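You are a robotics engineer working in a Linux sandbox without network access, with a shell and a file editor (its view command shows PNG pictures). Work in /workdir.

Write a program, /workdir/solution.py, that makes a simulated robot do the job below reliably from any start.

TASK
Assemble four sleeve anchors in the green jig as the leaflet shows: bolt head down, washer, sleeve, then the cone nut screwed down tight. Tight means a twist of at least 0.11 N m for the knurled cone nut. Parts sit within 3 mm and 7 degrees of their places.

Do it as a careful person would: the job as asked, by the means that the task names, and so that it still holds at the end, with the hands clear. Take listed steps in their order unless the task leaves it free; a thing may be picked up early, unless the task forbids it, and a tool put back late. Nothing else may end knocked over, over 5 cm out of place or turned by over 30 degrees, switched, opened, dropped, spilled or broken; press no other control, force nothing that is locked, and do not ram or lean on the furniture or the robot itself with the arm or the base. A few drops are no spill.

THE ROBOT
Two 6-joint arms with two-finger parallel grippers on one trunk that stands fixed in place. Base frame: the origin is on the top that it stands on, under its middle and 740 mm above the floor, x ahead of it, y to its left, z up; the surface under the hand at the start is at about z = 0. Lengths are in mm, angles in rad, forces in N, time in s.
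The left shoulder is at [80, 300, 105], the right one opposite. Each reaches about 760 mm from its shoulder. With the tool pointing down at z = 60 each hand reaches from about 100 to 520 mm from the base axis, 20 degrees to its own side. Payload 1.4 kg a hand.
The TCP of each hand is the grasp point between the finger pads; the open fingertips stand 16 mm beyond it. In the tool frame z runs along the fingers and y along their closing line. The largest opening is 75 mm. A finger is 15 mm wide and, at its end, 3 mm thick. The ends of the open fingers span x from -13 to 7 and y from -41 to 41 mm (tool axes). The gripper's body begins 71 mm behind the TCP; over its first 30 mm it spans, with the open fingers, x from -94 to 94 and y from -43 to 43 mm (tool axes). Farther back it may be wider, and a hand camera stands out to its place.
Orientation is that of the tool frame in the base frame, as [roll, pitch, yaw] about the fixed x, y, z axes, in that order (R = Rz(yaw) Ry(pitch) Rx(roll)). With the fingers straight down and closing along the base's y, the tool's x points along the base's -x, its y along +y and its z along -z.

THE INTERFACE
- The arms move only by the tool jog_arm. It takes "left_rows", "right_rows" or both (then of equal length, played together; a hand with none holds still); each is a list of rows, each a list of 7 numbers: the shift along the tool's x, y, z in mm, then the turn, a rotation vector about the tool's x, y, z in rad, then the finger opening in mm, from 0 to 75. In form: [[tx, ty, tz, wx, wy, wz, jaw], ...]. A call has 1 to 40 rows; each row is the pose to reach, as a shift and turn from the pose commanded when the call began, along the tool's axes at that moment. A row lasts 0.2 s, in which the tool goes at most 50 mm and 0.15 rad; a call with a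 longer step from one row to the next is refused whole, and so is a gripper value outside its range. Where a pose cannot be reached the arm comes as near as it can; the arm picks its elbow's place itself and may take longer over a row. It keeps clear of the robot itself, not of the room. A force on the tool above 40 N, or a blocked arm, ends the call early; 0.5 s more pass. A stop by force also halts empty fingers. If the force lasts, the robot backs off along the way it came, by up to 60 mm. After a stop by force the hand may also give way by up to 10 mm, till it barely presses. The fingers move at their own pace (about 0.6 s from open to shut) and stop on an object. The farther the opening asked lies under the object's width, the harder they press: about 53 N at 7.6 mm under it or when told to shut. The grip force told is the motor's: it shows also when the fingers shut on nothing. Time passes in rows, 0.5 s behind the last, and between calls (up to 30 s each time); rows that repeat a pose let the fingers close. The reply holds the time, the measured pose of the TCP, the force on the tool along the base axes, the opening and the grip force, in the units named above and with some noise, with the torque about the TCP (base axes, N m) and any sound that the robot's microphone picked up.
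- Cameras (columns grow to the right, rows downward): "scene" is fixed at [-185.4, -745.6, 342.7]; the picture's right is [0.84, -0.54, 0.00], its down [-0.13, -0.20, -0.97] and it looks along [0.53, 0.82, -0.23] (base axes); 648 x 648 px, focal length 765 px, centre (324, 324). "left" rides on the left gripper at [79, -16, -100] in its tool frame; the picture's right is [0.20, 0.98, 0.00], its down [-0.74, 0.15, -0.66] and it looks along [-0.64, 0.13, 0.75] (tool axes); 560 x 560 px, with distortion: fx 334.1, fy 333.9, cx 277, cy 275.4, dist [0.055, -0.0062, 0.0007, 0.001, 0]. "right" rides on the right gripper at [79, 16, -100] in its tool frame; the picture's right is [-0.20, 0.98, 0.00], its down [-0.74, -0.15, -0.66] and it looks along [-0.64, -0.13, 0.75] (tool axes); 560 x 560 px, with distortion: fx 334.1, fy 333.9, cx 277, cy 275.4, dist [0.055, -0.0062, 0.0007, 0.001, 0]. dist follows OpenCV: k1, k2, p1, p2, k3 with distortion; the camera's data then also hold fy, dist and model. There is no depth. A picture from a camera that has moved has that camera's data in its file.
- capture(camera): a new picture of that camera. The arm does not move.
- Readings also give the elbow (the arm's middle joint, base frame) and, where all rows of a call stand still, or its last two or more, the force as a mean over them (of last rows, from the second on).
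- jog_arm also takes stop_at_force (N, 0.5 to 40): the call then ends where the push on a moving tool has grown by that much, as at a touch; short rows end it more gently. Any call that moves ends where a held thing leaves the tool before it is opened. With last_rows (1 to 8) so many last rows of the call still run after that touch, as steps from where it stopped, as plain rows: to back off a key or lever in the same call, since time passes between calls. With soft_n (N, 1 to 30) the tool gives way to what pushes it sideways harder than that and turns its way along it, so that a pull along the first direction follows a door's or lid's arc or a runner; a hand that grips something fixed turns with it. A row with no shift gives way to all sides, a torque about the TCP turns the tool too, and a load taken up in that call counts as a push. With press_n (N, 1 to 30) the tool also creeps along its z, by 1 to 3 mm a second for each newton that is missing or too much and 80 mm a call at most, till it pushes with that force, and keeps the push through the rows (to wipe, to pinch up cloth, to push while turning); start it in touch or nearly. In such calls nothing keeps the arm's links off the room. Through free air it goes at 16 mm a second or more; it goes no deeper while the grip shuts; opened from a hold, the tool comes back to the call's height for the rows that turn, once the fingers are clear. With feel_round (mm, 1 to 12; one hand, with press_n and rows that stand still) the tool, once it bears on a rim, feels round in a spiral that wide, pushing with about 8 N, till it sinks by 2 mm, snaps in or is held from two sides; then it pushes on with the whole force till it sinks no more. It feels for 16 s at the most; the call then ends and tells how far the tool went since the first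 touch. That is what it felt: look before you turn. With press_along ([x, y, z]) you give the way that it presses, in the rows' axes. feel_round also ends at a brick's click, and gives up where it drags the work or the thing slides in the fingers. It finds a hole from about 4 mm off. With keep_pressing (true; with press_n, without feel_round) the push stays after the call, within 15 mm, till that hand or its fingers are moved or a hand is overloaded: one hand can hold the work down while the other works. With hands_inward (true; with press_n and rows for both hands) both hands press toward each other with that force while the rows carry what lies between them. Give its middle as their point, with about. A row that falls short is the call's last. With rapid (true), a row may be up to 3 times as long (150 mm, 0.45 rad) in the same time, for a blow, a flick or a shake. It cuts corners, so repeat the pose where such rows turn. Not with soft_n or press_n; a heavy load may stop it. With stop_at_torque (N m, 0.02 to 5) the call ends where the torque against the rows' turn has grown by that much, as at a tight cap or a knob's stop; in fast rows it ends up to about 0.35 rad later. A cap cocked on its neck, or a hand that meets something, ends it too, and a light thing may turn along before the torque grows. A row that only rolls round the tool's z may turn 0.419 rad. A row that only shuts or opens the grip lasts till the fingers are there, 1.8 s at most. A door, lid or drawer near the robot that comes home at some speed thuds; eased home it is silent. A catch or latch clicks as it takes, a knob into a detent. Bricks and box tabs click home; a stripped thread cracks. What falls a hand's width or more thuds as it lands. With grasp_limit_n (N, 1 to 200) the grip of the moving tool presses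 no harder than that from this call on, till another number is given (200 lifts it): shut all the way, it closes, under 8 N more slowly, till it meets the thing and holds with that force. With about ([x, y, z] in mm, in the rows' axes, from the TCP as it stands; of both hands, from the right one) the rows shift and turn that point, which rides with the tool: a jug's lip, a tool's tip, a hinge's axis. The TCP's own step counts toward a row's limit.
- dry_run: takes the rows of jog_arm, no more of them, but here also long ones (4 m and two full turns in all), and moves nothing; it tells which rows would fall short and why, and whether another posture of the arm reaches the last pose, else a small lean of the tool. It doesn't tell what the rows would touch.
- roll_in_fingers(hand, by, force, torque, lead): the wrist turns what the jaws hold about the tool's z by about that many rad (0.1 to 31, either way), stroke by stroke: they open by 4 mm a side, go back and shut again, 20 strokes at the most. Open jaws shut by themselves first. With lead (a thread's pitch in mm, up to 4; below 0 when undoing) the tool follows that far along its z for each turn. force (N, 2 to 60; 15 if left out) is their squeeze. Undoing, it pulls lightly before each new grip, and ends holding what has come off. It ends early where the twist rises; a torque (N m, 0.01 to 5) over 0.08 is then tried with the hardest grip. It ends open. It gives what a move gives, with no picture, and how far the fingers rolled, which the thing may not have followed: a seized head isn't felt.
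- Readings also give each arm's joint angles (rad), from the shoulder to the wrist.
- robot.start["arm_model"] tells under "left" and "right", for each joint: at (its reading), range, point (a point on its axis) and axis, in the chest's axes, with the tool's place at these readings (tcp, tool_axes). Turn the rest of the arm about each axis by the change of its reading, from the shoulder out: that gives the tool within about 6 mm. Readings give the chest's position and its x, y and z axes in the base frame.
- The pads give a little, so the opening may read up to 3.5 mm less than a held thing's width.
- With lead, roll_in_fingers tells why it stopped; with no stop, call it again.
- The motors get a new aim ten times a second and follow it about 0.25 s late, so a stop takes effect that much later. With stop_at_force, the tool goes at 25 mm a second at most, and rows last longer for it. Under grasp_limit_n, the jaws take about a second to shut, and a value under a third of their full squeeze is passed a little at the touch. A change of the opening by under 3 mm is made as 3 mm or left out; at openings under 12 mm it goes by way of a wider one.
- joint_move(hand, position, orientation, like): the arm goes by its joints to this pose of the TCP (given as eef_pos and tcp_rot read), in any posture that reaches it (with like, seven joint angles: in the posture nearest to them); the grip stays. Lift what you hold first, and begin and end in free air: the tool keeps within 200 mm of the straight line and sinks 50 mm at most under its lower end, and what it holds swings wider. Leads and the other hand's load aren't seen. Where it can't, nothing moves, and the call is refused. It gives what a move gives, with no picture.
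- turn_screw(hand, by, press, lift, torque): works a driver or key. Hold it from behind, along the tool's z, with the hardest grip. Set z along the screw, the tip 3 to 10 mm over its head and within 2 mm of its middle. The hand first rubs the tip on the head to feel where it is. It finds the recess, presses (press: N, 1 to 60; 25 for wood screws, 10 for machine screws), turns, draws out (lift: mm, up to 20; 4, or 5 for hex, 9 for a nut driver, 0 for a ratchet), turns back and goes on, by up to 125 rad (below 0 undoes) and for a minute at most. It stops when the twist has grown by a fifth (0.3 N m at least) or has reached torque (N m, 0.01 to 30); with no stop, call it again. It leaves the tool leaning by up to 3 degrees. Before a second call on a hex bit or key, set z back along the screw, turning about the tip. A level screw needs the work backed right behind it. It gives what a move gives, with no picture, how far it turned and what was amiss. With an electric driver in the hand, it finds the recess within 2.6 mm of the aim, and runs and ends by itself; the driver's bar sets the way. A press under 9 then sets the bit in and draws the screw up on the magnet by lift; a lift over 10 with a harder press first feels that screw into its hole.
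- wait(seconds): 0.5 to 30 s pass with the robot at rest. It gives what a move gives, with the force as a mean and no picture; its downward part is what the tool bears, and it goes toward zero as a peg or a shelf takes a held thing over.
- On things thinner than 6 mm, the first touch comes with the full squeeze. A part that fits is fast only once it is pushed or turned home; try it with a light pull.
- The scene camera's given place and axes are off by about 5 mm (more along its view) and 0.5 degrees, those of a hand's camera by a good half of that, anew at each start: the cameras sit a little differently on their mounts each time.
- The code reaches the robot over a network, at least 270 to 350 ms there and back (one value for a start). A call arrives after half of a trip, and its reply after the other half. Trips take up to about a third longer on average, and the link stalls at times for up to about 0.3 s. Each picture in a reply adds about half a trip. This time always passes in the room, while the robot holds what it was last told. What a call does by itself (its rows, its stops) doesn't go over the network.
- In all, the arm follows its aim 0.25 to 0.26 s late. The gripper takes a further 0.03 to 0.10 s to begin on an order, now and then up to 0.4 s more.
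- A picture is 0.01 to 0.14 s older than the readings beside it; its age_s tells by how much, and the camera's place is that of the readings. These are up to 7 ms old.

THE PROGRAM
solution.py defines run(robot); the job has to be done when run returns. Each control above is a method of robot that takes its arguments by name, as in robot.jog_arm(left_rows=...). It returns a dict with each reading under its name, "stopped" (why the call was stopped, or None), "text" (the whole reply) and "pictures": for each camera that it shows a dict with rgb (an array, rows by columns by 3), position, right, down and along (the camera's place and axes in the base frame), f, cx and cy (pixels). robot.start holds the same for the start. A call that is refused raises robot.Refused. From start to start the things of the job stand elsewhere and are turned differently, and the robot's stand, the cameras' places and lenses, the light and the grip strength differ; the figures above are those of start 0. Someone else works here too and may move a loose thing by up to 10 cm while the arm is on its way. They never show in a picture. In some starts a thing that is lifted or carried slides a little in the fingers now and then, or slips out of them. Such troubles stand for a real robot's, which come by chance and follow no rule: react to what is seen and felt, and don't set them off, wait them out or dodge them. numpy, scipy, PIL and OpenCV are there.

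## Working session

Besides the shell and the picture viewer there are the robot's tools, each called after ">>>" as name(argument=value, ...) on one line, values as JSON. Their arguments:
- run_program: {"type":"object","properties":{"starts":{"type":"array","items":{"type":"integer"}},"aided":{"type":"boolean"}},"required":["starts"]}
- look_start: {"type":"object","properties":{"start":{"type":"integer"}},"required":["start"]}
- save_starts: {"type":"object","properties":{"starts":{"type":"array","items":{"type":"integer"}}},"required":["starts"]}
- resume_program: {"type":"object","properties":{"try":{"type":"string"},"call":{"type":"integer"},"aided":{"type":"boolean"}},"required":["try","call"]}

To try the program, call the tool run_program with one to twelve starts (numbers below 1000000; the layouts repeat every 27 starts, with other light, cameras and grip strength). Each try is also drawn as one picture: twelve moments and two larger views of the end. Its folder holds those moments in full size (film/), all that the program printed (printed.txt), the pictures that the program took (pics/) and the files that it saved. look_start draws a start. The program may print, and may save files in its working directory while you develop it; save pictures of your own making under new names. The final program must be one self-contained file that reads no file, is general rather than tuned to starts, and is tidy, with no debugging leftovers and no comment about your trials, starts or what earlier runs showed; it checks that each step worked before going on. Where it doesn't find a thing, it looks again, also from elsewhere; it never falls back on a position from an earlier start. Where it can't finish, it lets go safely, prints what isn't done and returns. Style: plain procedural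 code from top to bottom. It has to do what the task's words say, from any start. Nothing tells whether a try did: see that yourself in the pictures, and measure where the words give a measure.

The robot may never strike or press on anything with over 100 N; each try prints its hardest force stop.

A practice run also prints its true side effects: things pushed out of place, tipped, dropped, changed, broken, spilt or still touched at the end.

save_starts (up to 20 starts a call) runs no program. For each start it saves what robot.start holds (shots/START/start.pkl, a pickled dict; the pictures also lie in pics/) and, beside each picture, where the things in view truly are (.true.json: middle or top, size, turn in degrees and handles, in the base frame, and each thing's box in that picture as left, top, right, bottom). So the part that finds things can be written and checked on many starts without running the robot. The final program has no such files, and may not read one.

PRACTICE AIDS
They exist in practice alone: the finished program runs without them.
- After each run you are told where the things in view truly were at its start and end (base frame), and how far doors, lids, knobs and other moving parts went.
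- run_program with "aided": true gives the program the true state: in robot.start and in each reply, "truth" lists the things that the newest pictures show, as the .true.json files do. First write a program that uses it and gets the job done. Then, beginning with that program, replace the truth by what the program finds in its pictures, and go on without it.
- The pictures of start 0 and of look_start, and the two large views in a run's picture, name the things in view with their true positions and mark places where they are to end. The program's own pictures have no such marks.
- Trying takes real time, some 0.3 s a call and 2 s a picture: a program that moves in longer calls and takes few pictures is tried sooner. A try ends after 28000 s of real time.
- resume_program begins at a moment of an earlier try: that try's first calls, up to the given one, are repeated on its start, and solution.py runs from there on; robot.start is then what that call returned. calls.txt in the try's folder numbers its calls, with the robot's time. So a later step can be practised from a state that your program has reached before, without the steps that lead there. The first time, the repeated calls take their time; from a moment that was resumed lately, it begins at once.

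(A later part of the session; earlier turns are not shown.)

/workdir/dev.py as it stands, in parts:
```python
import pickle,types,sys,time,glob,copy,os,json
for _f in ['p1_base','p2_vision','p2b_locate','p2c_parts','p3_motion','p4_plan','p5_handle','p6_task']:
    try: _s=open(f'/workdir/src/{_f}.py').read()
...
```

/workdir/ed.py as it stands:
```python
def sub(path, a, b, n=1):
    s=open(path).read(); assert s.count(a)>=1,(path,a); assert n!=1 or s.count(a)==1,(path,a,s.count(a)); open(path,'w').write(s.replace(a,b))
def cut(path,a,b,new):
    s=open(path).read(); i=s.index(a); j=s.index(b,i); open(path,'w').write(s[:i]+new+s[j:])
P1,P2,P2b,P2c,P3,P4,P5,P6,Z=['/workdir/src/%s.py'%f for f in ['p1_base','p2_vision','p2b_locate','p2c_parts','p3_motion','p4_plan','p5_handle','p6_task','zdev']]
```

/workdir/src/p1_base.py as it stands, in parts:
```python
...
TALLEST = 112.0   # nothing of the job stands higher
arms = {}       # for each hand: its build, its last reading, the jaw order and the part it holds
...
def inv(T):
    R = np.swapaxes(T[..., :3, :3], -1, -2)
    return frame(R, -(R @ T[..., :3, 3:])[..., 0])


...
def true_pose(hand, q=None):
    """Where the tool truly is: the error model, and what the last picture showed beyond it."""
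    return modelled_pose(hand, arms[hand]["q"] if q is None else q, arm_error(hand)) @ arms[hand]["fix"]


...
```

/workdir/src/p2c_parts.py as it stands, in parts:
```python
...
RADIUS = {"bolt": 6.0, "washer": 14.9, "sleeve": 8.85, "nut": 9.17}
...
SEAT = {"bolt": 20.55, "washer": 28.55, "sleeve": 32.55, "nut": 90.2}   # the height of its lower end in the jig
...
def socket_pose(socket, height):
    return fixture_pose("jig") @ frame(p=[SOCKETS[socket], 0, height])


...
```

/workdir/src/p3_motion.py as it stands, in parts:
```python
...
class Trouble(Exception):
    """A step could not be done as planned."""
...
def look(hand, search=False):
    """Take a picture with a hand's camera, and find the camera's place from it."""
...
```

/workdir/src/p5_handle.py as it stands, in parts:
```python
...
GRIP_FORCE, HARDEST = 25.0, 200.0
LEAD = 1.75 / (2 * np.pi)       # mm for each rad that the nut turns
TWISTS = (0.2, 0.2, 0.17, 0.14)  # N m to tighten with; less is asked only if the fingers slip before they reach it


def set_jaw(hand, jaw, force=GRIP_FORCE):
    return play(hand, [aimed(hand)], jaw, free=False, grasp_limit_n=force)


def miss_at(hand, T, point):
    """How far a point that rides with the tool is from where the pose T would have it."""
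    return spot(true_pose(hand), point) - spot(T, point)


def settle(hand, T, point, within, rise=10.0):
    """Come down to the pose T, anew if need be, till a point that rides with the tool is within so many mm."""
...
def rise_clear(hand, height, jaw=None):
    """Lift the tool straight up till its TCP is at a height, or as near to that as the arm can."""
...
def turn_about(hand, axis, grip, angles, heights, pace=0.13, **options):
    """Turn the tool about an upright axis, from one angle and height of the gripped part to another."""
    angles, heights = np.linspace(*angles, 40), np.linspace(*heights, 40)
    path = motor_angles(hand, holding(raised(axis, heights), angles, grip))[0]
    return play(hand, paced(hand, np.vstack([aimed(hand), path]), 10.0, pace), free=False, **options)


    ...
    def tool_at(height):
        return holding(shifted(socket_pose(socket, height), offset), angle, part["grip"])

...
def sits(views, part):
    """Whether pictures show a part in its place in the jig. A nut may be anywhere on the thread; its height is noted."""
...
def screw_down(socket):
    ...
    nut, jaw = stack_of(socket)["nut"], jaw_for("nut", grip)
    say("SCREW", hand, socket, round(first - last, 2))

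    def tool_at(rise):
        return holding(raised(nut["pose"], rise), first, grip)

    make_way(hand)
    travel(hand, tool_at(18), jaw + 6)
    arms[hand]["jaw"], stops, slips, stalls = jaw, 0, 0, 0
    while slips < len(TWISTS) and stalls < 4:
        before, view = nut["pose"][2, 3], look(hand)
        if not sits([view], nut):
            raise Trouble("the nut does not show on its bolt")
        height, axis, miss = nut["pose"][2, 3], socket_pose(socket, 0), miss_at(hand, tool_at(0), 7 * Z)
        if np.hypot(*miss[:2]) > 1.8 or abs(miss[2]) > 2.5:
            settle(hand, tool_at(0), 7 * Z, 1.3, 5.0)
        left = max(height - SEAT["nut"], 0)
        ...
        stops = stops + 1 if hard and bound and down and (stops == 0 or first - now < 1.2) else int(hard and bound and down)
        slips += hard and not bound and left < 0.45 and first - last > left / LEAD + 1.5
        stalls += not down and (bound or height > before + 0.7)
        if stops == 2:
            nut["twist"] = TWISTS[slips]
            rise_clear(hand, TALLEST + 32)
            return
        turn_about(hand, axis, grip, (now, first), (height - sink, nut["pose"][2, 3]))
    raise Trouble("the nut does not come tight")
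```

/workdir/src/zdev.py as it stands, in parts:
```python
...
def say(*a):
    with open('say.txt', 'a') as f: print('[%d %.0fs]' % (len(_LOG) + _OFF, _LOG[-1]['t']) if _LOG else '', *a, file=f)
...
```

```bash
cd /workdir; cat src/p4_plan.py; grep -h "SCREW" runs/020*/say.txt runs/019*/say.txt | awk '{print $NF}' | sort -n | uniq -c | head -8
```

```text
# ---------------------------------------------------------------- choosing grips and poses
# A grip is a part's pose in the tool's frame. Ratings run from about 0.5 to 2; what can't be done has NEVER.

BITE = {"bolt": 66.0, "washer": 2.0, "sleeve": 45.0, "nut": 13.0}       # where on its axis a part is held
ENTRY = {"bolt": RIM, "washer": BOLT_TIP, "sleeve": BOLT_TIP, "nut": BOLT_TIP}
LET_GO = {"bolt": SEAT["bolt"] + 1, "washer": SEAT["washer"] + 14, "sleeve": SEAT["sleeve"] + 1.5, "nut": BOLT_TIP - 3}
HOVERS, LIFT = (20.0, 10.0), 38.0                                       # how high to stop over the jig, and over a part
NEVER = -9.0
ROUND = np.arange(0, 360, 10) * DEG

STRAIGHT = (0, 8, -8, 16, -16, 24, -24)                                 # pitches of grips, in degrees
# For a part that is set down at a tilt: the lean that the tool keeps to, and how far the part may fall for that.
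FALLS = {("nut", 0): (36, 17), ("nut", 90): (28, 20), ("washer", 0): (0, 45)}


def pitches_to_stand(tilt):
    """The pitches of grips that share the turn between taking a part and standing it up, the best first."""
    if tilt < 20:
        return STRAIGHT + (32, 40, 48)
    return [min(0.62 * tilt + more, 68) * sign for more in (0, -5, 5, -11, 12) for sign in (1, -1)]


def pitches_to_lay(tilt):
    return [((tilt + 90) / 2 + more) * sign for more in ((0, -14, 14, 30) if tilt < 135 else (7, 0, 14, 21, -7)) for sign in (1, -1)]


def grip_for(kind, pitch, depth, lower=0.0):
    """With a pitch above 0, the tool has its camera's side down when the part is upright."""
    return frame(spin(Y, np.pi + pitch * DEG), [0, 0, depth]) @ frame(p=[0, 0, lower - BITE[kind]])


def grips_for(kind, tilt, pitches):
    """Grips at some pitches, each with a malus.

    A part that doesn't stand is held where it is well off the table. A standing sleeve may be held low,
    for a socket that the arm can't get high above.
    """
    straight_on = abs(pitches[0]) < 30
    depths = (10.0, 12.5, 15.2) if kind == "washer" else (7.0, 10.5, 12.5) if straight_on else (10.5, 12.0, 13.0)
    lower = 30.0 if kind == "bolt" and tilt > 50 else 3.0 if kind == "nut" and tilt > 135 else 0.0
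    choices = [(depth, lower, 0.06 * (depth - depths[0])) for depth in depths] + [(7.0, 22.0, 0.37)] * (kind == "sleeve" and straight_on)
    return [(grip_for(kind, pitch, depth, lower), malus + 0.012 * abs(abs(pitch) - abs(pitches[0])))
            for pitch in pitches for depth, lower, malus in choices]


def spare_grips(kind, tilt):
    """Grips for a part that the usual ones can't take: at any pitch, anywhere along it, or by its ends."""
    pitches = {sign * (tilt + more) % 360 for more in (0, -20, 20, -40, 40) for sign in (1, -1)}
    bites = np.linspace(6, LENGTH[kind] - 6, 5) if tilt == 90 and LENGTH[kind] > 30 else [LENGTH[kind] * (0.8 - tilt / 400)]
    grips = [grip_for(kind, pitch, depth, BITE[kind] - bite) for pitch in sorted(pitches) for bite in bites for depth in (11.5, 14.5)]
    if tilt == 90 and kind in ("sleeve", "nut"):
        grips += [frame(spin(X, sign * np.pi / 2), [0, sign * LENGTH[kind] / 2, depth]) for sign in (1, -1) for depth in (10.0, 12.5)]
    return [(grip, 0.0) for grip in grips]


def resting_grip(kind, grip, tilt):
    """The grip to reckon with when a part is set down at a tilt. Short parts fall the last bit, so the tool leans less."""
    pitch, (lean, fall) = np.arctan2(-grip[0, 2], -grip[2, 2]), FALLS.get((kind, tilt), (0, 0))
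    short = np.sign(pitch) * np.clip(abs(pitch) - (tilt + lean) * DEG, 0, fall * DEG)
    down, balls = spin(Y, pitch - short - np.sign(pitch) * tilt * DEG)[:, 2], PART_BALLS[kind]
    centres = apply(grip, balls[:, :3])
    return nudged(grip, np.r_[0, 0, 0, -short * Y], centres[(centres @ down + balls[:, 3]).argmax()])


def jaw_for(kind, grip, play=12.0):
    return width_in(kind, grip) + play


def raised(T, by):
    return shifted(T, np.multiply.outer(by, Z))


def holding(pose, angles, grip):
    """The tool's poses that hold a part at a pose, turned about the part's axis."""
    return pose @ frame(spin(Z, angles)) @ inv(grip)


def turns_about(pose, grip):
    """The angles by which a grip may be turned about a part: any if it stands, else those that keep the jaws level."""
    if abs(pose[2, 2]) > 0.7:
        return ROUND
    angles, leans = np.arange(0, 360, 1) * DEG, [0, -15, 15, 30, -30, -45, 45] if abs(grip[1, 2]) > 0.7 else [0, -8, 8]
    return angles[holding(pose, angles, grip)[:, 2, 2].argmin()] + np.array(leans) * DEG


def rate_poses(hand, poses, stages, blocks):
    """Rate poses of the tool. Each stage is a shift from the pose, an opening and a load.

    The more often a step has gone wrong, the less clearance is asked. Poses that the arm didn't get to are shunned.
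    """
    flat, daring = poses.reshape(-1, 4, 4), min(world["troubles"], 4) * 0.6
    postures, rooms = zip(*[motor_angles(hand, shifted(flat, shift)) for shift, _, _ in stages])
    room, table, things = np.min(rooms, 0), np.full(len(flat), 25.0), np.full(len(flat), 25.0)
    fit = room > 0.035
    for q, (_, opening, load) in zip(postures, stages):
        if fit.any():
            clear = clearances(hand, q[fit], tool_balls(hand, opening, load), blocks, 13.0)
            table[fit], things[fit] = np.minimum(table[fit], clear[:, 0]), np.minimum(things[fit], clear[:, 1:].min(1))
            fit &= (table > 3.2 - daring / 2) & (things > 2.0 - daring)
    rating = np.minimum(things, 12) / 8 + np.minimum(room, 0.16) * 3 - np.maximum(6 - table, 0) * 0.1
    for T in arms[hand]["shunned"]:
        apart = gap(T, flat)
        rating -= 0.5 * ((np.hypot(*apart.T[:2]) < 70) & (np.linalg.norm(apart[:, 3:], axis=1) < 0.45))
    return np.where(fit, rating, NEVER).reshape(poses.shape[:-2])


def blocks_but(hand, parts):
    """The obstacles without some parts, and without the other arm, which makes way."""
    return [box for box in obstacles(hand) if box["owner"] not in HANDS and not any(box["owner"] is part for part in parts)]


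def rate_rests(hand, kind, poses, grip, jaw, blocks, every=1, slide=0.0):
    """Rate taking up or setting down a part at poses that differ in place and yaw. Gives angles and ratings."""
    angles = turns_about(poses[0], grip)[::every]
    tools = holding(poses[:, None], angles, grip)
    stages = [(rise * Z, jaw, None) for rise in (0, 12, 25)] + [(slide + LIFT * Z, jaw, (kind, grip))]
    return angles, rate_poses(hand, tools, stages, blocks) - 0.03 * np.abs(tools[..., 2, 1]) / DEG


def rate_round(hand, part, socket, grip, rises, load=None):
    """Rate the tool at each angle of ROUND about a socket, at some heights above where it lets a part go."""
    kind, stack = part["kind"], [below for below in stack_of(socket).values() if below is not part]
    tools, jaw = holding(socket_pose(socket, LET_GO[kind]), ROUND, grip), jaw_for(kind, grip, 9)
    ratings = rate_poses(hand, tools, [(rise * Z, jaw, load) for rise in rises], blocks_but(hand, [part] + stack))
    if stack and ratings.max() > 0 and load is None:
        own = [box for below in stack for box in part_blocks(below, below["pose"])]
        ratings[feasible(hand, tools, tool_balls(hand, jaw + 4), own, 0.0)[1] < 2] = NEVER
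    return ratings


def rate_seats(hand, part, socket, grip):
    """Rate seating a part at each angle of ROUND. The camera has to see enough of the jig, and a nut needs room to turn."""
    kind, top = part["kind"], ENTRY[part["kind"]] - LET_GO[part["kind"]]
    ratings = rate_round(hand, part, socket, grip, np.linspace(0, top, int(top / 20) + 2))
    if ratings.max() < 0:
        return ratings
    ratings = np.min([np.roll(ratings, k) for k in range(4 if kind == "nut" else 1)], 0)
    high, low = (rate_round(hand, part, socket, grip, [top + hover], (kind, grip)) for hover in HOVERS)
    cameras = holding(socket_pose(socket, ENTRY[kind] + HOVERS[0]), ROUND, grip) @ CAMERA_MOUNT[hand]
    seen = apply(inv(cameras), apply(fixture_pose("jig"), grid(np.linspace(-100, 100, 9), [-33, 0, 33], [22])))
    across, down = np.moveaxis(seen[..., :2] / np.maximum(seen[..., 2:], 1), -1, 0)
    share = ((np.abs(across) < 0.8) & (down > -0.8) & (down < 0)).mean(-1)
    return np.where(share > 0.25, np.minimum(ratings, np.maximum(high, low - 0.3)) - 1.5 * np.maximum(0.7 - share, 0), NEVER)


def way_out(kind, pose):
    """How far to draw a part along its length before it is lifted: not at all, unless it lies under the leaflet."""
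    slides, balls = np.outer([0, 15, -15, 30, -30, 45, -45], pose[:3, 2] * [1, 1, 0]), PART_BALLS[kind]
    clear = (block_distance(leaflet_block(), apply(pose, balls[:, :3]) + slides[:, None]) - balls[:, 3]).min(1)
    return slides[np.argmax(clear > 0) * (clear[0] < -8)]


def ways_to_take(part, grips):
    """The ways to take a part with one of some grips, the best first. Where it is crowded, it may be held off centre."""
    kind, pose, ways = part["kind"], part["pose"], []
    sunk = middle(kind, laid_flat(kind, pose))[2] - middle(kind, pose)[2]
    pose = raised(pose, sunk * (0 < sunk < 4))
    poses = [pose, turned_over(kind, pose)] if kind == "sleeve" and tilt_of(pose) > 70 else [pose]
    blocks, slide = {hand: blocks_but(hand, [part]) for hand in HANDS}, way_out(kind, pose)
    for aside in (0.0, 3.0, -3.0):
        for hand, pose, (grip, malus) in product(HANDS, poses, grips):
            grip = shifted(grip, aside * X)
            for jaw, tight in ((jaw_for(kind, grip), 0.0), (jaw_for(kind, grip, 6.5), 0.35)):
                angles, (ratings,) = rate_rests(hand, kind, pose[None], grip, jaw, blocks[hand], 1, slide)
                if ratings.max() > -1:
                    ratings += world["random"].normal(size=len(angles)) * 0.08 * world["troubles"] - malus - tight - abs(aside) / 15
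                    ways.append(dict(part=part, pose=pose, hand=hand, grip=grip, jaw=jaw, slide=slide, angles=angles, ratings=ratings))
                if ratings.max() > 1.2 - malus:
                    break
        if any(way["ratings"].max() > 0.9 for way in ways):
            break
    return sorted(ways, key=lambda way: -way["ratings"].max())


def chosen(way, ratings, rests=None):
    """A way at the best of its angles. rests are the places to set the part down at, if it is not to be seated."""
    k = (ratings + 0.2 * way["ratings"]).argmax()
    return dict(way, grip=way["grip"] @ frame(spin(Z, -way["angles"][k])), rating=ratings[k], rests=rests)


def plan_seating(part, socket):
    """The best way to take a standing part straight into a socket, or None."""
    best = None
    for way in ways_to_take(part, grips_for(part["kind"], 0, STRAIGHT)):
        if best is None or way["ratings"].max() > best["rating"]:
            seats = rate_seats(way["hand"], part, socket, way["grip"])
            seats = np.tile(seats.reshape(6, 6).max(0), 6) if part["kind"] == "bolt" else seats.max()
            plan = chosen(way, np.minimum(way["ratings"], seats + min(way["ratings"].max() - 1.9, 0) / 3))
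            if plan["rating"] > (-0.5 if best is None else best["rating"]):
                best = plan
    return best


def free_spots(part, socket):
    """Bare places on the table where a part can rest for a while, each with a malus."""
    points = np.pad(TABLE, ((0, 0), (0, 1)), constant_values=10.0)
    room = np.min([block_distance(box, points) for box in blocks_but("left", [part])[1:]], 0)
    origin = socket_pose(socket, 0) if part["pose"] is None else part["pose"]
    way = sum(np.linalg.norm(TABLE - pose[:2, 3], axis=1) for pose in (origin, socket_pose(socket, 0)))
    malus = 0.001 * (way - way.min()) + 0.012 * np.maximum(55 - room, 0) + 0.9 * ~world["bare"]
    spots = []
    for k in np.argsort(malus):
        if room[k] > 24 and len(spots) < 60 and all(np.linalg.norm(TABLE[k] - TABLE[j]) > 25 for j in spots):
            spots.append(k)
    return TABLE[spots], malus[spots]


def rests_for(part, socket, tilt):
    """Poses on the table for a part at a tilt of 0, 90 or 180, each rated by how well it can go on from there."""
    kind, yaws = part["kind"], np.arange(0, 360, 30 if tilt == 90 else 360) * DEG
    spots, malus = free_spots(part, socket)
    rest = {0: np.eye(4), 90: lying_pose(kind), 180: turned_over(kind, np.eye(4))}[tilt]
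    poses = flat_pose(*np.repeat(spots, len(yaws), 0).T, np.tile(yaws, len(spots))) @ rest
    if tilt == 0:
        grips = [grip_for(kind, pitch, 15.2 if kind == "washer" else 7.0, 22.0 * (kind == "sleeve")) for pitch in (0, 8, 16)]
    else:
        pitches = pitches_to_stand(tilt) if tilt == 90 else pitches_to_lay(tilt)
        grips = [grip for grip, _ in grips_for(kind, tilt, pitches[:2])[1::3]]
    onward = np.full(len(poses), -2.0)
    for hand, grip in product(HANDS, grips):
        limit = rate_seats(hand, part, socket, grip).max() if tilt == 0 else 2.0
        if limit > 0:
            ratings = rate_rests(hand, kind, poses, grip, jaw_for(kind, grip), blocks_but(hand, [part]), 3)[1]
            onward = np.maximum(onward, np.minimum(ratings.max(1), limit))
    return dict(poses=poses, ratings=onward - np.repeat(malus, len(yaws)), tilt=tilt)


def rate_puts(hand, part, grip, rests):
    """For each resting place the best pose of the tool to set a part down at, and its rating."""
    kind = part["kind"]
    grip = resting_grip(kind, grip, rests["tilt"])
    angles, ratings = rate_rests(hand, kind, rests["poses"], grip, jaw_for(kind, grip), blocks_but(hand, [part]), 2)
    best = ratings.max(1)
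    return rests["poses"] @ frame(spin(Z, angles[ratings.argmax(1)])), np.where(best > 0, (best + rests["ratings"]) / 2, NEVER)


def plan_relay(part, socket, grips, tilt):
    """The best way to take a part and set it down at a tilt where it is easier to go on from, or None."""
    ways, best, tried = ways_to_take(part, grips), None, 0
    rests = rests_for(part, socket, tilt) if ways else None
    for way in ways:
        if best is None or way["ratings"].max() > best["rating"] and tried < 6:
            put = rate_puts(way["hand"], part, way["grip"], rests)[1].max()
            plan, tried = chosen(way, np.minimum(way["ratings"], put + min(way["ratings"].max() - 1.9, 0) / 3), rests), tried + 1
            if plan["rating"] > (-1.2 if best is None else best["rating"]):
                best = plan
    return best


def plan_move(loose, socket):
    """The next move that brings one of some loose parts nearer to a socket: the first good one, the best, or None."""
    loose = sorted(loose, key=lambda part: (tilt_of(part["pose"]) > 20, np.linalg.norm(part["pose"][:3, 3] - socket_pose(socket, 0)[:3, 3])))
    plans = []
    for stage in range(4):
        for part in loose:
            kind, tilt, plan = part["kind"], tilt_of(part["pose"]), None
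            if stage == 0 and tilt < 45:
                plan = plan_seating(part, socket)
            elif stage == 1 and tilt < 125:
                plan = plan_relay(part, socket, grips_for(kind, tilt, pitches_to_stand(tilt)), 0)
            elif stage == 2 and tilt > 45 and kind != "washer":
                plan = plan_relay(part, socket, grips_for(kind, tilt, pitches_to_lay(tilt)), 90)
            elif stage == 3:
                tilt = 90 * round(tilt / 90)
                plan = plan_relay(part, socket, spare_grips(kind, tilt), tilt * (kind != "washer"))
            if plan is not None:
                repeats = part["rested"].count(plan["rests"]["tilt"]) if stage else 0
                plans.append((plan["rating"] - 0.45 * stage - 0.8 * repeats, plan))
            if plans and max(merit for merit, _ in plans) > 1.05 - 0.35 * stage:
                return max(plans, key=lambda pair: pair[0])[1]
    return max(plans, key=lambda pair: pair[0])[1] if plans else None


def plan_strokes(socket):
    """The hand that can turn farthest round a socket, its grip, and the angles at which its strokes begin and end."""
    angles, strokes = np.arange(0, -720, -5) * DEG, []
    for hand, pitch in product(HANDS, (0, -8, 8)):
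        grip = grip_for("nut", pitch, 7.0)
        tools = holding(socket_pose(socket, SEAT["nut"] - 1), angles, grip)
        stages = [(rise * Z, jaw_for("nut", grip), None) for rise in (0, 12)]
        fit = rate_poses(hand, tools, stages, blocks_but(hand, stack_of(socket).values())) > 0.9
        for first, end in np.flatnonzero(np.diff(np.r_[False, fit, False])).reshape(-1, 2):
            strokes.append(((end - first) * (0.6 if pitch else 1), hand, pitch, angles[first], angles[end - 1]))
    if not strokes or max(strokes)[0] < 6:
        raise Trouble("no hand can turn the nut")
    _, hand, pitch, first, last = max(strokes)
    return hand, grip_for("nut", pitch, 7.0), first, last
      1 2.18
      1 3.14
     21 4.19
     42 4.28
     11 4.36
      5 4.45
      2 4.54
```

```bash
cd /workdir; python - <<'E'
from ed import *
cut(P5,'    arms[hand]["jaw"], stops, slips, stalls = jaw, 0, 0, 0','    raise Trouble("the nut does not come tight")','''    arms[hand]["jaw"], down = jaw, False
    stops = slips = stalls = total = 0
    while slips < len(TWISTS) and stalls < 4 and total < 70:
        before, view = nut["pose"][2, 3], look(hand)
        if not sits([view], nut):
            raise Trouble("the nut does not show on its bolt")
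        height, axis, miss = nut["pose"][2, 3], socket_pose(socket, 0), miss_at(hand, tool_at(0), 7 * Z)
        if np.hypot(*miss[:2]) > 1.8 or abs(miss[2]) > 2.5:
            settle(hand, tool_at(0), 7 * Z, 1.3, 5.0)
        left = max(height - SEAT["nut"], 0)
        down = left < (DOWN_IF_BOUND if down else DOWN)
        hard = down or stalls > 1
        set_jaw(hand, 0, HARDEST if hard else GRIP_FORCE)
        if not -4 < arms[hand]["opening"] - 2 * RADIUS["nut"] < 1.5:
            raise Trouble("the fingers missed the nut")
        twist = TWISTS[slips] + np.clip(-arms[hand]["torque"][2], 0, 0.05) if hard else 0.11
        sink = min(left, (first - last) * LEAD)
        heights = (height - 0.7, height - 0.7 - sink)
        reply = turn_about(hand, axis, grip, (first, last), heights, 0.06 if down else 0.13, stop_at_torque=twist)
        held = inv(axis) @ true_pose(hand) @ grip
        turned = (first - np.arctan2(held[1, 0], held[0, 0]) + 0.5) % (2 * np.pi) - 0.5
        bound = "torque grew" in (reply["stopped"] or "")
        say("stroke", round(height, 2), "turned", round(turned, 2), "hard" if hard else "", "BOUND" if bound else "", miss, held[:3, 3], arms[hand]["force"], arms[hand]["torque"])
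        set_jaw(hand, jaw)
        total, slips = total + turned, slips + (down and (not bound or turned > 1.2))
        nut["pose"] = socket_pose(socket, max(height - turned * LEAD, SEAT["nut"]))
        down = nut["pose"][2, 3] < SEAT["nut"] + (DOWN_IF_BOUND if bound else DOWN)
        stops = (stops * (turned <= 1.2) + 1) * (hard and bound and down)
        stalls += not down and (bound or height > before + 0.7)
        if stops == 2:
            nut["twist"] = TWISTS[slips]
            rise_clear(hand, TALLEST + 32)
            return
        turn_about(hand, axis, grip, (first - turned, first), (height - sink, nut["pose"][2, 3]))
''')
sub(P5,'''TWISTS = (0.2, 0.2, 0.17, 0.14)  # N m to tighten with; less is asked only if the fingers slip before they reach it
''','''TWISTS = (0.2, 0.2, 0.2, 0.17, 0.14)    # N m to tighten with; less is asked only if the fingers keep slipping
DOWN, DOWN_IF_BOUND = 0.45, 2.0         # mm over its seat within which a nut counts as down: by sight, and if it binds too
''')
sub(P5,'LEAD = 1.75 / (2 * np.pi)       # mm','LEAD = 1.75 / (2 * np.pi)               # mm')
E
sed -n '/^def screw_down/,$p' src/p5_handle.py; grep -B12 -A3 "no clear way" runs/020_start1018/say.txt | cut -c1-190; grep -B4 -A3 "fell short" runs/020_start1007/say.txt | cut -c1-190
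```

```text
def screw_down(socket):
    """Run a nut down, stroke by stroke, and tighten it till two strokes in a row stop at the twist asked for."""
    hand, grip, first, last = plan_strokes(socket)
    nut, jaw = stack_of(socket)["nut"], jaw_for("nut", grip)
    say("SCREW", hand, socket, round(first - last, 2))

    def tool_at(rise):
        return holding(raised(nut["pose"], rise), first, grip)

    make_way(hand)
    travel(hand, tool_at(18), jaw + 6)
    arms[hand]["jaw"], down = jaw, False
    stops = slips = stalls = total = 0
    while slips < len(TWISTS) and stalls < 4 and total < 70:
        before, view = nut["pose"][2, 3], look(hand)
        if not sits([view], nut):
            raise Trouble("the nut does not show on its bolt")
        height, axis, miss = nut["pose"][2, 3], socket_pose(socket, 0), miss_at(hand, tool_at(0), 7 * Z)
        if np.hypot(*miss[:2]) > 1.8 or abs(miss[2]) > 2.5:
            settle(hand, tool_at(0), 7 * Z, 1.3, 5.0)
        left = max(height - SEAT["nut"], 0)
        down = left < (DOWN_IF_BOUND if down else DOWN)
        hard = down or stalls > 1
        set_jaw(hand, 0, HARDEST if hard else GRIP_FORCE)
        if not -4 < arms[hand]["opening"] - 2 * RADIUS["nut"] < 1.5:
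            raise Trouble("the fingers missed the nut")
        twist = TWISTS[slips] + np.clip(-arms[hand]["torque"][2], 0, 0.05) if hard else 0.11
        sink = min(left, (first - last) * LEAD)
        heights = (height - 0.7, height - 0.7 - sink)
        reply = turn_about(hand, axis, grip, (first, last), heights, 0.06 if down else 0.13, stop_at_torque=twist)
        held = inv(axis) @ true_pose(hand) @ grip
        turned = (first - np.arctan2(held[1, 0], held[0, 0]) + 0.5) % (2 * np.pi) - 0.5
        bound = "torque grew" in (reply["stopped"] or "")
        say("stroke", round(height, 2), "turned", round(turned, 2), "hard" if hard else "", "BOUND" if bound else "", miss, held[:3, 3], arms[hand]["force"], arms[hand]["torque"])
        set_jaw(hand, jaw)
        total, slips = total + turned, slips + (down and (not bound or turned > 1.2))
        nut["pose"] = socket_pose(socket, max(height - turned * LEAD, SEAT["nut"]))
        down = nut["pose"][2, 3] < SEAT["nut"] + (DOWN_IF_BOUND if bound else DOWN)
        stops = (stops * (turned <= 1.2) + 1) * (hard and bound and down)
        stalls += not down and (bound or height > before + 0.7)
        if stops == 2:
            nut["twist"] = TWISTS[slips]
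            rise_clear(hand, TALLEST + 32)
            return
        turn_about(hand, axis, grip, (first - turned, first), (height - sink, nut["pose"][2, 3]))
    raise Trouble("the nut does not come tight")
[288 529s] grip [-0.24 -0.11  0.14] [ 0.05  0.24 -0.01] 0.77 open 18.1
[288 529s] SEAT left nut 0 1.86
[290 534s] grip [-0.09  0.05  0.08] [ 0.04 -0.16 -0.01] 0.79 open 18.1
[290 534s] bolt under [-0.45  0.28  0.  ] 0.65 0.24
[291 536s] settle 0 [-0.76 -0.33 -1.16]
[292 538s] settle 1 [-1.7  -0.43 -0.39]
[293 540s] settle 2 [-0.92 -0.75  0.02]
[295 541s] grip [-0.04 -0.03  0.23] [ 0.02 -0.1  -0.  ] 0.79 open 18.1
[295 541s] inside [-0.87 -0.5   0.39] [ 0.4 -0.1  4.7]
[296 548s] first turn 2.09
[299 551s] sits nut [-0.26 -0.56  8.02] 0.2 0.82 1.05
[299 551s] SCREW left 0 4.54
[299 551s] TROUBLE the arm did not get there: there is no clear way 
[305 565s] stock nut None [ 329. -199.   10.] 0.0 0.0
[305 565s] stock nut None [ 327. -143.   10.] 0.0 0.0
[305 565s] stock nut 0 [145. 196. 108.] 0.77 1.76
[296 614s] grip [ 0.17 -0.24  0.19] [0.25 0.48 0.38] 0.67 open 17.2
[297 618s] put [ 0.99 -0.31  1.35] [ 2.7 -1.6  7.2]
[301 623s] check sleeve ['board', 'jig'] [] [-0.07 -0.48  0.06] 0.74 1.0
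[301 623s] TAKE left sleeve [371. -20.  29.] pitch 8 rating 1.98 
[303 635s] TROUBLE the arm did not get there: it fell short 
[310 654s] stock nut None [300.  64.  22.] 0.76 1.06
[310 654s] stock nut None [217.  58.  22.] 0.0 0.0
[310 654s] stock nut None [246. -89.  22.] 0.0 0.0
```

```bash
cd /workdir; cat runs/020*/say.txt runs/019*/say.txt runs/018*/say.txt 2>/dev/null | grep " stroke " | awk '{h=$4; t=$6; b=($0 ~ /BOUND/); hd=($0 ~ /hard/); e=h-t*0.2785; if (b) {k=int((e-90.2)*2+10)/2-5; c[hd" "k]++} else n[hd]++} END {for (k in c) print "bound", k, c[k]; for (k in n) print "free", k, n[k]}' | sort -k2,2n -k3,3n; grep -h "crack" runs/0[12]*/say.txt | head -3; tail -n 12 runs/020_start1018/printed.txt; ls runs/020_start1018
```

```text
bound 0 -0.5 34
bound 0 0 38
bound 0 0.5 34
bound 0 1 4
free 0 786
bound 1 -1 16
bound 1 -0.5 129
bound 1 0 77
bound 1 0.5 3
bound 1 1 4
trouble: the arm did not get there: there is no clear way
anchor 1 is done, tightened to 0.20 N m
anchor 2 is done, tightened to 0.20 N m
anchor 3 is done, tightened to 0.20 N m
anchor 4 is done, tightened to 0.20 N m
cpu 86 calls 605
calls.txt
film
film.png
log.pkl
pics
printed.txt
say.txt
solution.py
```

```bash
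cd /workdir; cat src/p1_base.py
```

```text
"""Assemble four sleeve anchors in the green jig: bolts, washers, sleeves, then cone nuts.

Poses are 4 x 4 frames in the base frame, in mm. A part's frame has its origin in the middle of
its lower end and z along its axis. The arms' readings are off by millimetres and degrees, so every
picture of the jig and the two boards also corrects a model of each arm's errors.
"""
from itertools import product

import cv2
import numpy as np
from scipy.spatial import ConvexHull
from scipy.spatial.transform import Rotation

HANDS = ("left", "right")
SIDE = {"left": -1.0, "right": 1.0}
DEG = np.pi / 180
X, Y, Z = np.eye(3)
TALLEST = 112.0   # nothing of the job stands higher

arms = {}       # for each hand: its build, its last reading, the jaw order and the part it holds
world = {}      # the robot, the calibration, the fixtures and the parts that are known


# ---------------------------------------------------------------- frames

def unit(v):
    return v / np.maximum(np.linalg.norm(v, axis=-1, keepdims=True), 1e-9)


def rot(vector):
    vector = np.array(vector, float)
    return Rotation.from_rotvec(vector.reshape(-1, 3)).as_matrix().reshape(vector.shape[:-1] + (3, 3))


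def spin(axis, angle):
    return rot(np.asarray(angle, float)[..., None] * axis)


def rotvec(R):
    return Rotation.from_matrix(np.array(R).reshape(-1, 3, 3)).as_rotvec().reshape(R.shape[:-2] + (3,))


def frame(R=np.eye(3), p=(0, 0, 0)):
    p = np.asarray(p, float)
    T = np.zeros(np.broadcast_shapes(R.shape[:-2], p.shape[:-1]) + (4, 4))
    T[..., :3, :3], T[..., :3, 3], T[..., 3, 3] = R, p, 1
    return T


def inv(T):
    R = np.swapaxes(T[..., :3, :3], -1, -2)
    return frame(R, -(R @ T[..., :3, 3:])[..., 0])


def apply(T, points):
    """Points (n x 3) of the frame or frames T, in the outer frame."""
    return np.asarray(points, float) @ np.swapaxes(T[..., :3, :3], -1, -2) + T[..., None, :3, 3]


def local_points(T, points):
    return (points - T[:3, 3]) @ T[:3, :3]


def spot(T, point):
    return T[..., :3, :3] @ np.asarray(point, float) + T[..., :3, 3]


def shifted(T, by):
    return frame(T[..., :3, :3], T[..., :3, 3] + by)


def nudged(T, step, pivot):
    """T turned by step[3:6] about the pivot and shifted by step[:3], along the outer axes."""
    R = rot(step[..., 3:6])
    return frame(R, pivot - (R @ pivot[..., None])[..., 0] + step[..., :3]) @ T


def gap(A, B):
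    """The shift and the turn that lead from A to B."""
    turn = rotvec(B[..., :3, :3] @ np.swapaxes(A[..., :3, :3], -1, -2))
    return np.concatenate([B[..., :3, 3] - A[..., :3, 3], turn], -1)


def flat_pose(x, y, yaw, z=0.0):
    return frame(spin(Z, yaw), np.stack(np.broadcast_arrays(x, y, z), -1))


def wrap(angle, period=2 * np.pi):
    return (angle + period / 2) % period - period / 2


def grid(*axes):
    return np.stack(np.meshgrid(*axes, indexing="ij"), -1).reshape(-1, len(axes))


# ---------------------------------------------------------------- the arms and their errors

JOINTS = [0, 1, 3, 4, 5, 6]
CAMERA_MOUNT = {"left": frame(rot([-0.5992, -0.4879, 1.3038]), [78.7, -16.4, -100.2]),
                "right": frame(rot([-0.5144, -0.6326, 1.6897]), [78.7, 16.4, -100.2])}
LINK_WEIGHTS = np.array([1.2, 1.0, 0.45, 0.4, 0.7]) * 9.81e-3

# The calibration holds, for each arm, joint offsets, sag under load, play, the error of its foot and
# that of its camera; behind the two arms follow x, y and yaw of each fixture.
OFFSET, SAG, PLAY, FOOT, MOUNT = (slice(0, 6), slice(6, 10), slice(10, 12), slice(12, 18), slice(18, 24))
ARM_MEAN = np.r_[np.zeros(6), np.array([0.05, 0.0, 0.3, 0.25, 0.15, 0.15]) * DEG, np.zeros(12)]
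ARM_SPREAD = np.r_[np.array([0.9, 0.7, 0.8, 1.9, 1.9, 3.0, 0.04, 0.08, 0.15, 0.3, 0.1, 0.15]) * DEG,
                   5, 5, 2.5, np.array([0.7, 0.9, 0.2]) * DEG, 1.8, 1.8, 3.5, np.full(3, 0.2 * DEG)]
FIXTURES = ("jig", "rack", "board")
SLOT = {"left": np.arange(24), "right": np.arange(24, 48),
        "jig": np.arange(48, 51), "rack": np.arange(51, 54), "board": np.arange(54, 57)}


def set_up_arm(hand, start):
    """Link lengths and joint ranges, from the model that the robot gives of itself."""
    model = start["arm_model"][hand]
    at, points = np.array(model["at"])[JOINTS], np.array(model["point"])[JOINTS] + start["chest position"]
    axes, tool = np.array(model["axis"])[JOINTS], np.array(model["tool_axes"])
    tcp = np.array(model["tcp"]) + start["chest position"]
    centre = points[4] + axes[4] * ((points[3] - points[4]) @ axes[4])
    fore = points[3] - points[2]
    arms[hand] = dict(
        foot=np.r_[points[0, :2], points[1, 2]], neck=np.linalg.norm((points[1] - points[0])[:2]),
        upper=np.linalg.norm(points[2] - points[1]), fore=np.linalg.norm(fore),
        wrist=np.linalg.norm(centre - points[3]), tool=tool @ (tcp - centre) * [1, 0, 1],
        crook=at[1] + at[2] - np.arctan2(fore @ np.cross(axes[1], Z), fore[2]),
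        range=np.array(model["range"])[JOINTS], jaw=75.0, held=None, fix=np.eye(4), mounted=False, parked=False,
        shunned=[])


def chain(hand, q):
    """The tool's pose, and a point and the axis of each joint, for ideal joints at the angles q."""
    arm, side = arms[hand], SIDE[hand]
    swing = spin(Z, side * q[..., 0])
    shoulder = arm["foot"] + swing[..., 0] * arm["neck"]
    elbow = shoulder + (swing @ spin(Y, q[..., 1]))[..., 2] * arm["upper"]
    wrist = elbow + (swing @ spin(Y, q[..., 1] + q[..., 2] - arm["crook"]))[..., 2] * arm["fore"]
    bend = swing @ spin(Y, q[..., 1] + q[..., 2] + q[..., 3])
    centre = wrist + bend[..., 2] * arm["wrist"]
    R = bend @ spin(X, side * (q[..., 4] - np.pi / 2)) @ spin(Z, side * q[..., 5])
    points = np.stack([arm["foot"] + 0 * elbow, shoulder, elbow, wrist, centre, centre], -2)
    axes = np.stack([side * swing[..., 2]] + [swing[..., 1]] * 3 + [side * bend[..., 0], side * R[..., 2]], -2)
    return frame(R, centre + R @ arm["tool"]), points, axes


def ideal_angles(hand, T):
    """The joint angles of an ideal arm for the pose T, and by how many mm the pose is within its span."""
    arm, side = arms[hand], SIDE[hand]
    centre = spot(T, -arm["tool"]) - arm["foot"]
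    swing = np.arctan2(centre[..., 1], centre[..., 0])
    R = spin(Z, -swing) @ T[..., :3, :3]
    bend = np.arctan2(R[..., 0, 2], R[..., 2, 2]) % (2 * np.pi)
    out = np.hypot(centre[..., 0], centre[..., 1]) - arm["neck"] - arm["wrist"] * np.sin(bend)
    up = centre[..., 2] - arm["wrist"] * np.cos(bend)
    a, b, span = arm["upper"], arm["fore"], np.hypot(out, up)
    shoulder = np.arctan2(out, up) - np.arccos(np.clip((a * a + span ** 2 - b * b) / (2 * a * span), -1, 1))
    elbow = np.arccos(np.clip((span ** 2 - a * a - b * b) / (2 * a * b), -1, 1)) + arm["crook"]
    R = spin(Y, -bend) @ R
    yaw, roll = np.arctan2(-R[..., 1, 2], R[..., 2, 2]), np.arctan2(-R[..., 0, 1], R[..., 0, 0])
    q = [side * swing, shoulder, elbow, bend - shoulder - elbow, np.pi / 2 + side * yaw, side * roll]
    return np.stack(q, -1), a + b - span


def gravity_torques(hand, q):
    T, points, axes = chain(hand, q)
    masses = np.stack([points[..., 1:3, :].mean(-2), points[..., 2:4, :].mean(-2), points[..., 3:5, :].mean(-2),
                       points[..., 4, :], spot(T, [-40, 0, -85])], -2)
    lever = masses[..., None, :, :] - points[..., 1:5, None, :]
    moment = axes[..., 1:5, None, 1] * lever[..., 0] - axes[..., 1:5, None, 0] * lever[..., 1]
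    return (moment * LINK_WEIGHTS * np.triu(np.ones((4, 5)))).sum(-1)


def joint_errors(hand, q, error):
    torque = gravity_torques(hand, q)
    off = error[..., OFFSET] + np.zeros_like(q)
    off[..., 1:5] += error[..., SAG] * torque
    off[..., 3:5] += error[..., PLAY] * np.tanh(torque[..., 2:] / 0.1)
    return off


def foot_error(hand, error):
    return nudged(np.eye(4), error[..., FOOT], arms[hand]["foot"] * [1, 1, 0.6])


def arm_error(hand):
    return world["state"][SLOT[hand]]


def modelled_pose(hand, q, error):
    return foot_error(hand, error) @ chain(hand, q + joint_errors(hand, q, error))[0]


def camera_mount(hand, error):
    return CAMERA_MOUNT[hand] @ nudged(np.eye(4), error[..., MOUNT], np.zeros(3))


def true_pose(hand, q=None):
    """Where the tool truly is: the error model, and what the last picture showed beyond it."""
    return modelled_pose(hand, arms[hand]["q"] if q is None else q, arm_error(hand)) @ arms[hand]["fix"]


def motor_angles(hand, T):
    """The readings at which the tool truly stands at T, and how far inside the joints' ranges they lie."""
    error, limits = arm_error(hand), arms[hand]["range"]
    q, slack = ideal_angles(hand, inv(foot_error(hand, error)) @ T @ inv(arms[hand]["fix"]))
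    q = q - joint_errors(hand, q - error[OFFSET], error)
    room = np.minimum(q - limits[:, 0], limits[:, 1] - q).min(-1)
    return q, np.minimum(room, (slack - 8) / 150)


def note_reading(reply):
    for hand in HANDS:
        read = frame(Rotation.from_euler("xyz", reply[hand + "_tcp_rot"]).as_matrix(), reply[hand + "_eef_pos"])
        arms[hand].update(read=read, q=ideal_angles(hand, read)[0], opening=reply[hand + "_opening"],
                          force=np.array(reply[hand + "_contact_force"]),
                          torque=np.array(reply[hand + "_ft_torque"]))
    return reply


def set_up(robot):
    world.update(robot=robot, state=np.r_[ARM_MEAN, ARM_MEAN, np.zeros(9)], found=set(), leaflet=None, parts=[],
                 ceiling=TALLEST, hints=[], mistaken=[], troubles=0, gone=0, focus=None, random=np.random.default_rng(1),
                 spread=np.diag(np.r_[ARM_SPREAD, ARM_SPREAD, np.ones(9)] ** 2))
    for hand in HANDS:
        set_up_arm(hand, robot.start)
    note_reading(robot.start)
    for arm in arms.values():
        arm["aim"] = arm["read"]
```

```bash
cd /workdir; cat > mkfinal.py <<'E'
import re, ast, sys
parts=['p1_base','p2_vision','p2b_locate','p2c_parts','p3_motion','p4_plan','p5_handle','p6_task']
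s=''.join(open('/workdir/src/%s.py'%p).read() for p in parts)
s=''.join(l for l in s.splitlines(True) if not re.match(r'\s*say\(',l))
s=re.sub(r'\n{4,}','\n\n\n',s).rstrip('\n')+'\n'
assert 'say(' not in s
out=sys.argv[1] if len(sys.argv)>1 else '/workdir/final.py'
open(out,'w').write(s)
tree=ast.parse(s)
# unused top-level names
top=set()
for n in tree.body:
    if isinstance(n,(ast.FunctionDef,ast.ClassDef)): top.add(n.name)
    elif isinstance(n,ast.Assign):
        for t in n.targets:
            top|={x.id for x in ast.walk(t) if isinstance(x,ast.Name)}
    elif isinstance(n,(ast.Import,ast.ImportFrom)): top|={(a.asname or a.name).split('.')[0] for a in n.names}
loads={x.id for x in ast.walk(tree) if isinstance(x,ast.Name) and isinstance(x.ctx,ast.Load)}
print('unused top',top-loads)
import builtins
for f in ast.walk(tree):
    if isinstance(f,ast.FunctionDef):
        st={x.id for x in ast.walk(f) if isinstance(x,ast.Name) and isinstance(x.ctx,ast.Store)}|{a.arg for g in ast.walk(f) if isinstance(g,ast.arguments) for a in g.args+([g.kwarg] if g.kwarg else [])+([g.vararg] if g.vararg else [])}
        ld={x.id for x in ast.walk(f) if isinstance(x,ast.Name) and isinstance(x.ctx,ast.Load)}
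        if st-ld-{'_'}: print(f.name,'unused',st-ld-{'_'})
        if f in tree.body:
            inner={g.name for g in ast.walk(f) if isinstance(g,ast.FunctionDef)}|{h.name for h in ast.walk(f) if isinstance(h,ast.ExceptHandler)}
            und=ld-st-top-inner-set(dir(builtins))
            if und: print(f.name,'undefined',und)
L=s.splitlines()
print(len(L),'lines;',sum(len(l)>120 for l in L),'over 120;',sum(len(l)>130 for l in L),'over 130')
E
python mkfinal.py; python -c "import pyflakes" ; python -c "import black"; python -c "import autopep8"; python -c "import pycodestyle"
```

```text
unused top {'run'}
bolt_offset unused {'shown'}
sits unused {'shown'}
2281 lines; 71 over 120; 18 over 130Traceback (most recent call last):
  File "<string>", line 1, in <module>
    import pyflakes
ModuleNotFoundError: No module named 'pyflakes'
Traceback (most recent call last):
  File "<string>", line 1, in <module>
    import black
ModuleNotFoundError: No module named 'black'
Traceback (most recent call last):
  File "<string>", line 1, in <module>
    import autopep8
ModuleNotFoundError: No module named 'autopep8'
Traceback (most recent call last):
  File "<string>", line 1, in <module>
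    import pycodestyle
ModuleNotFoundError: No module named 'pycodestyle'
```

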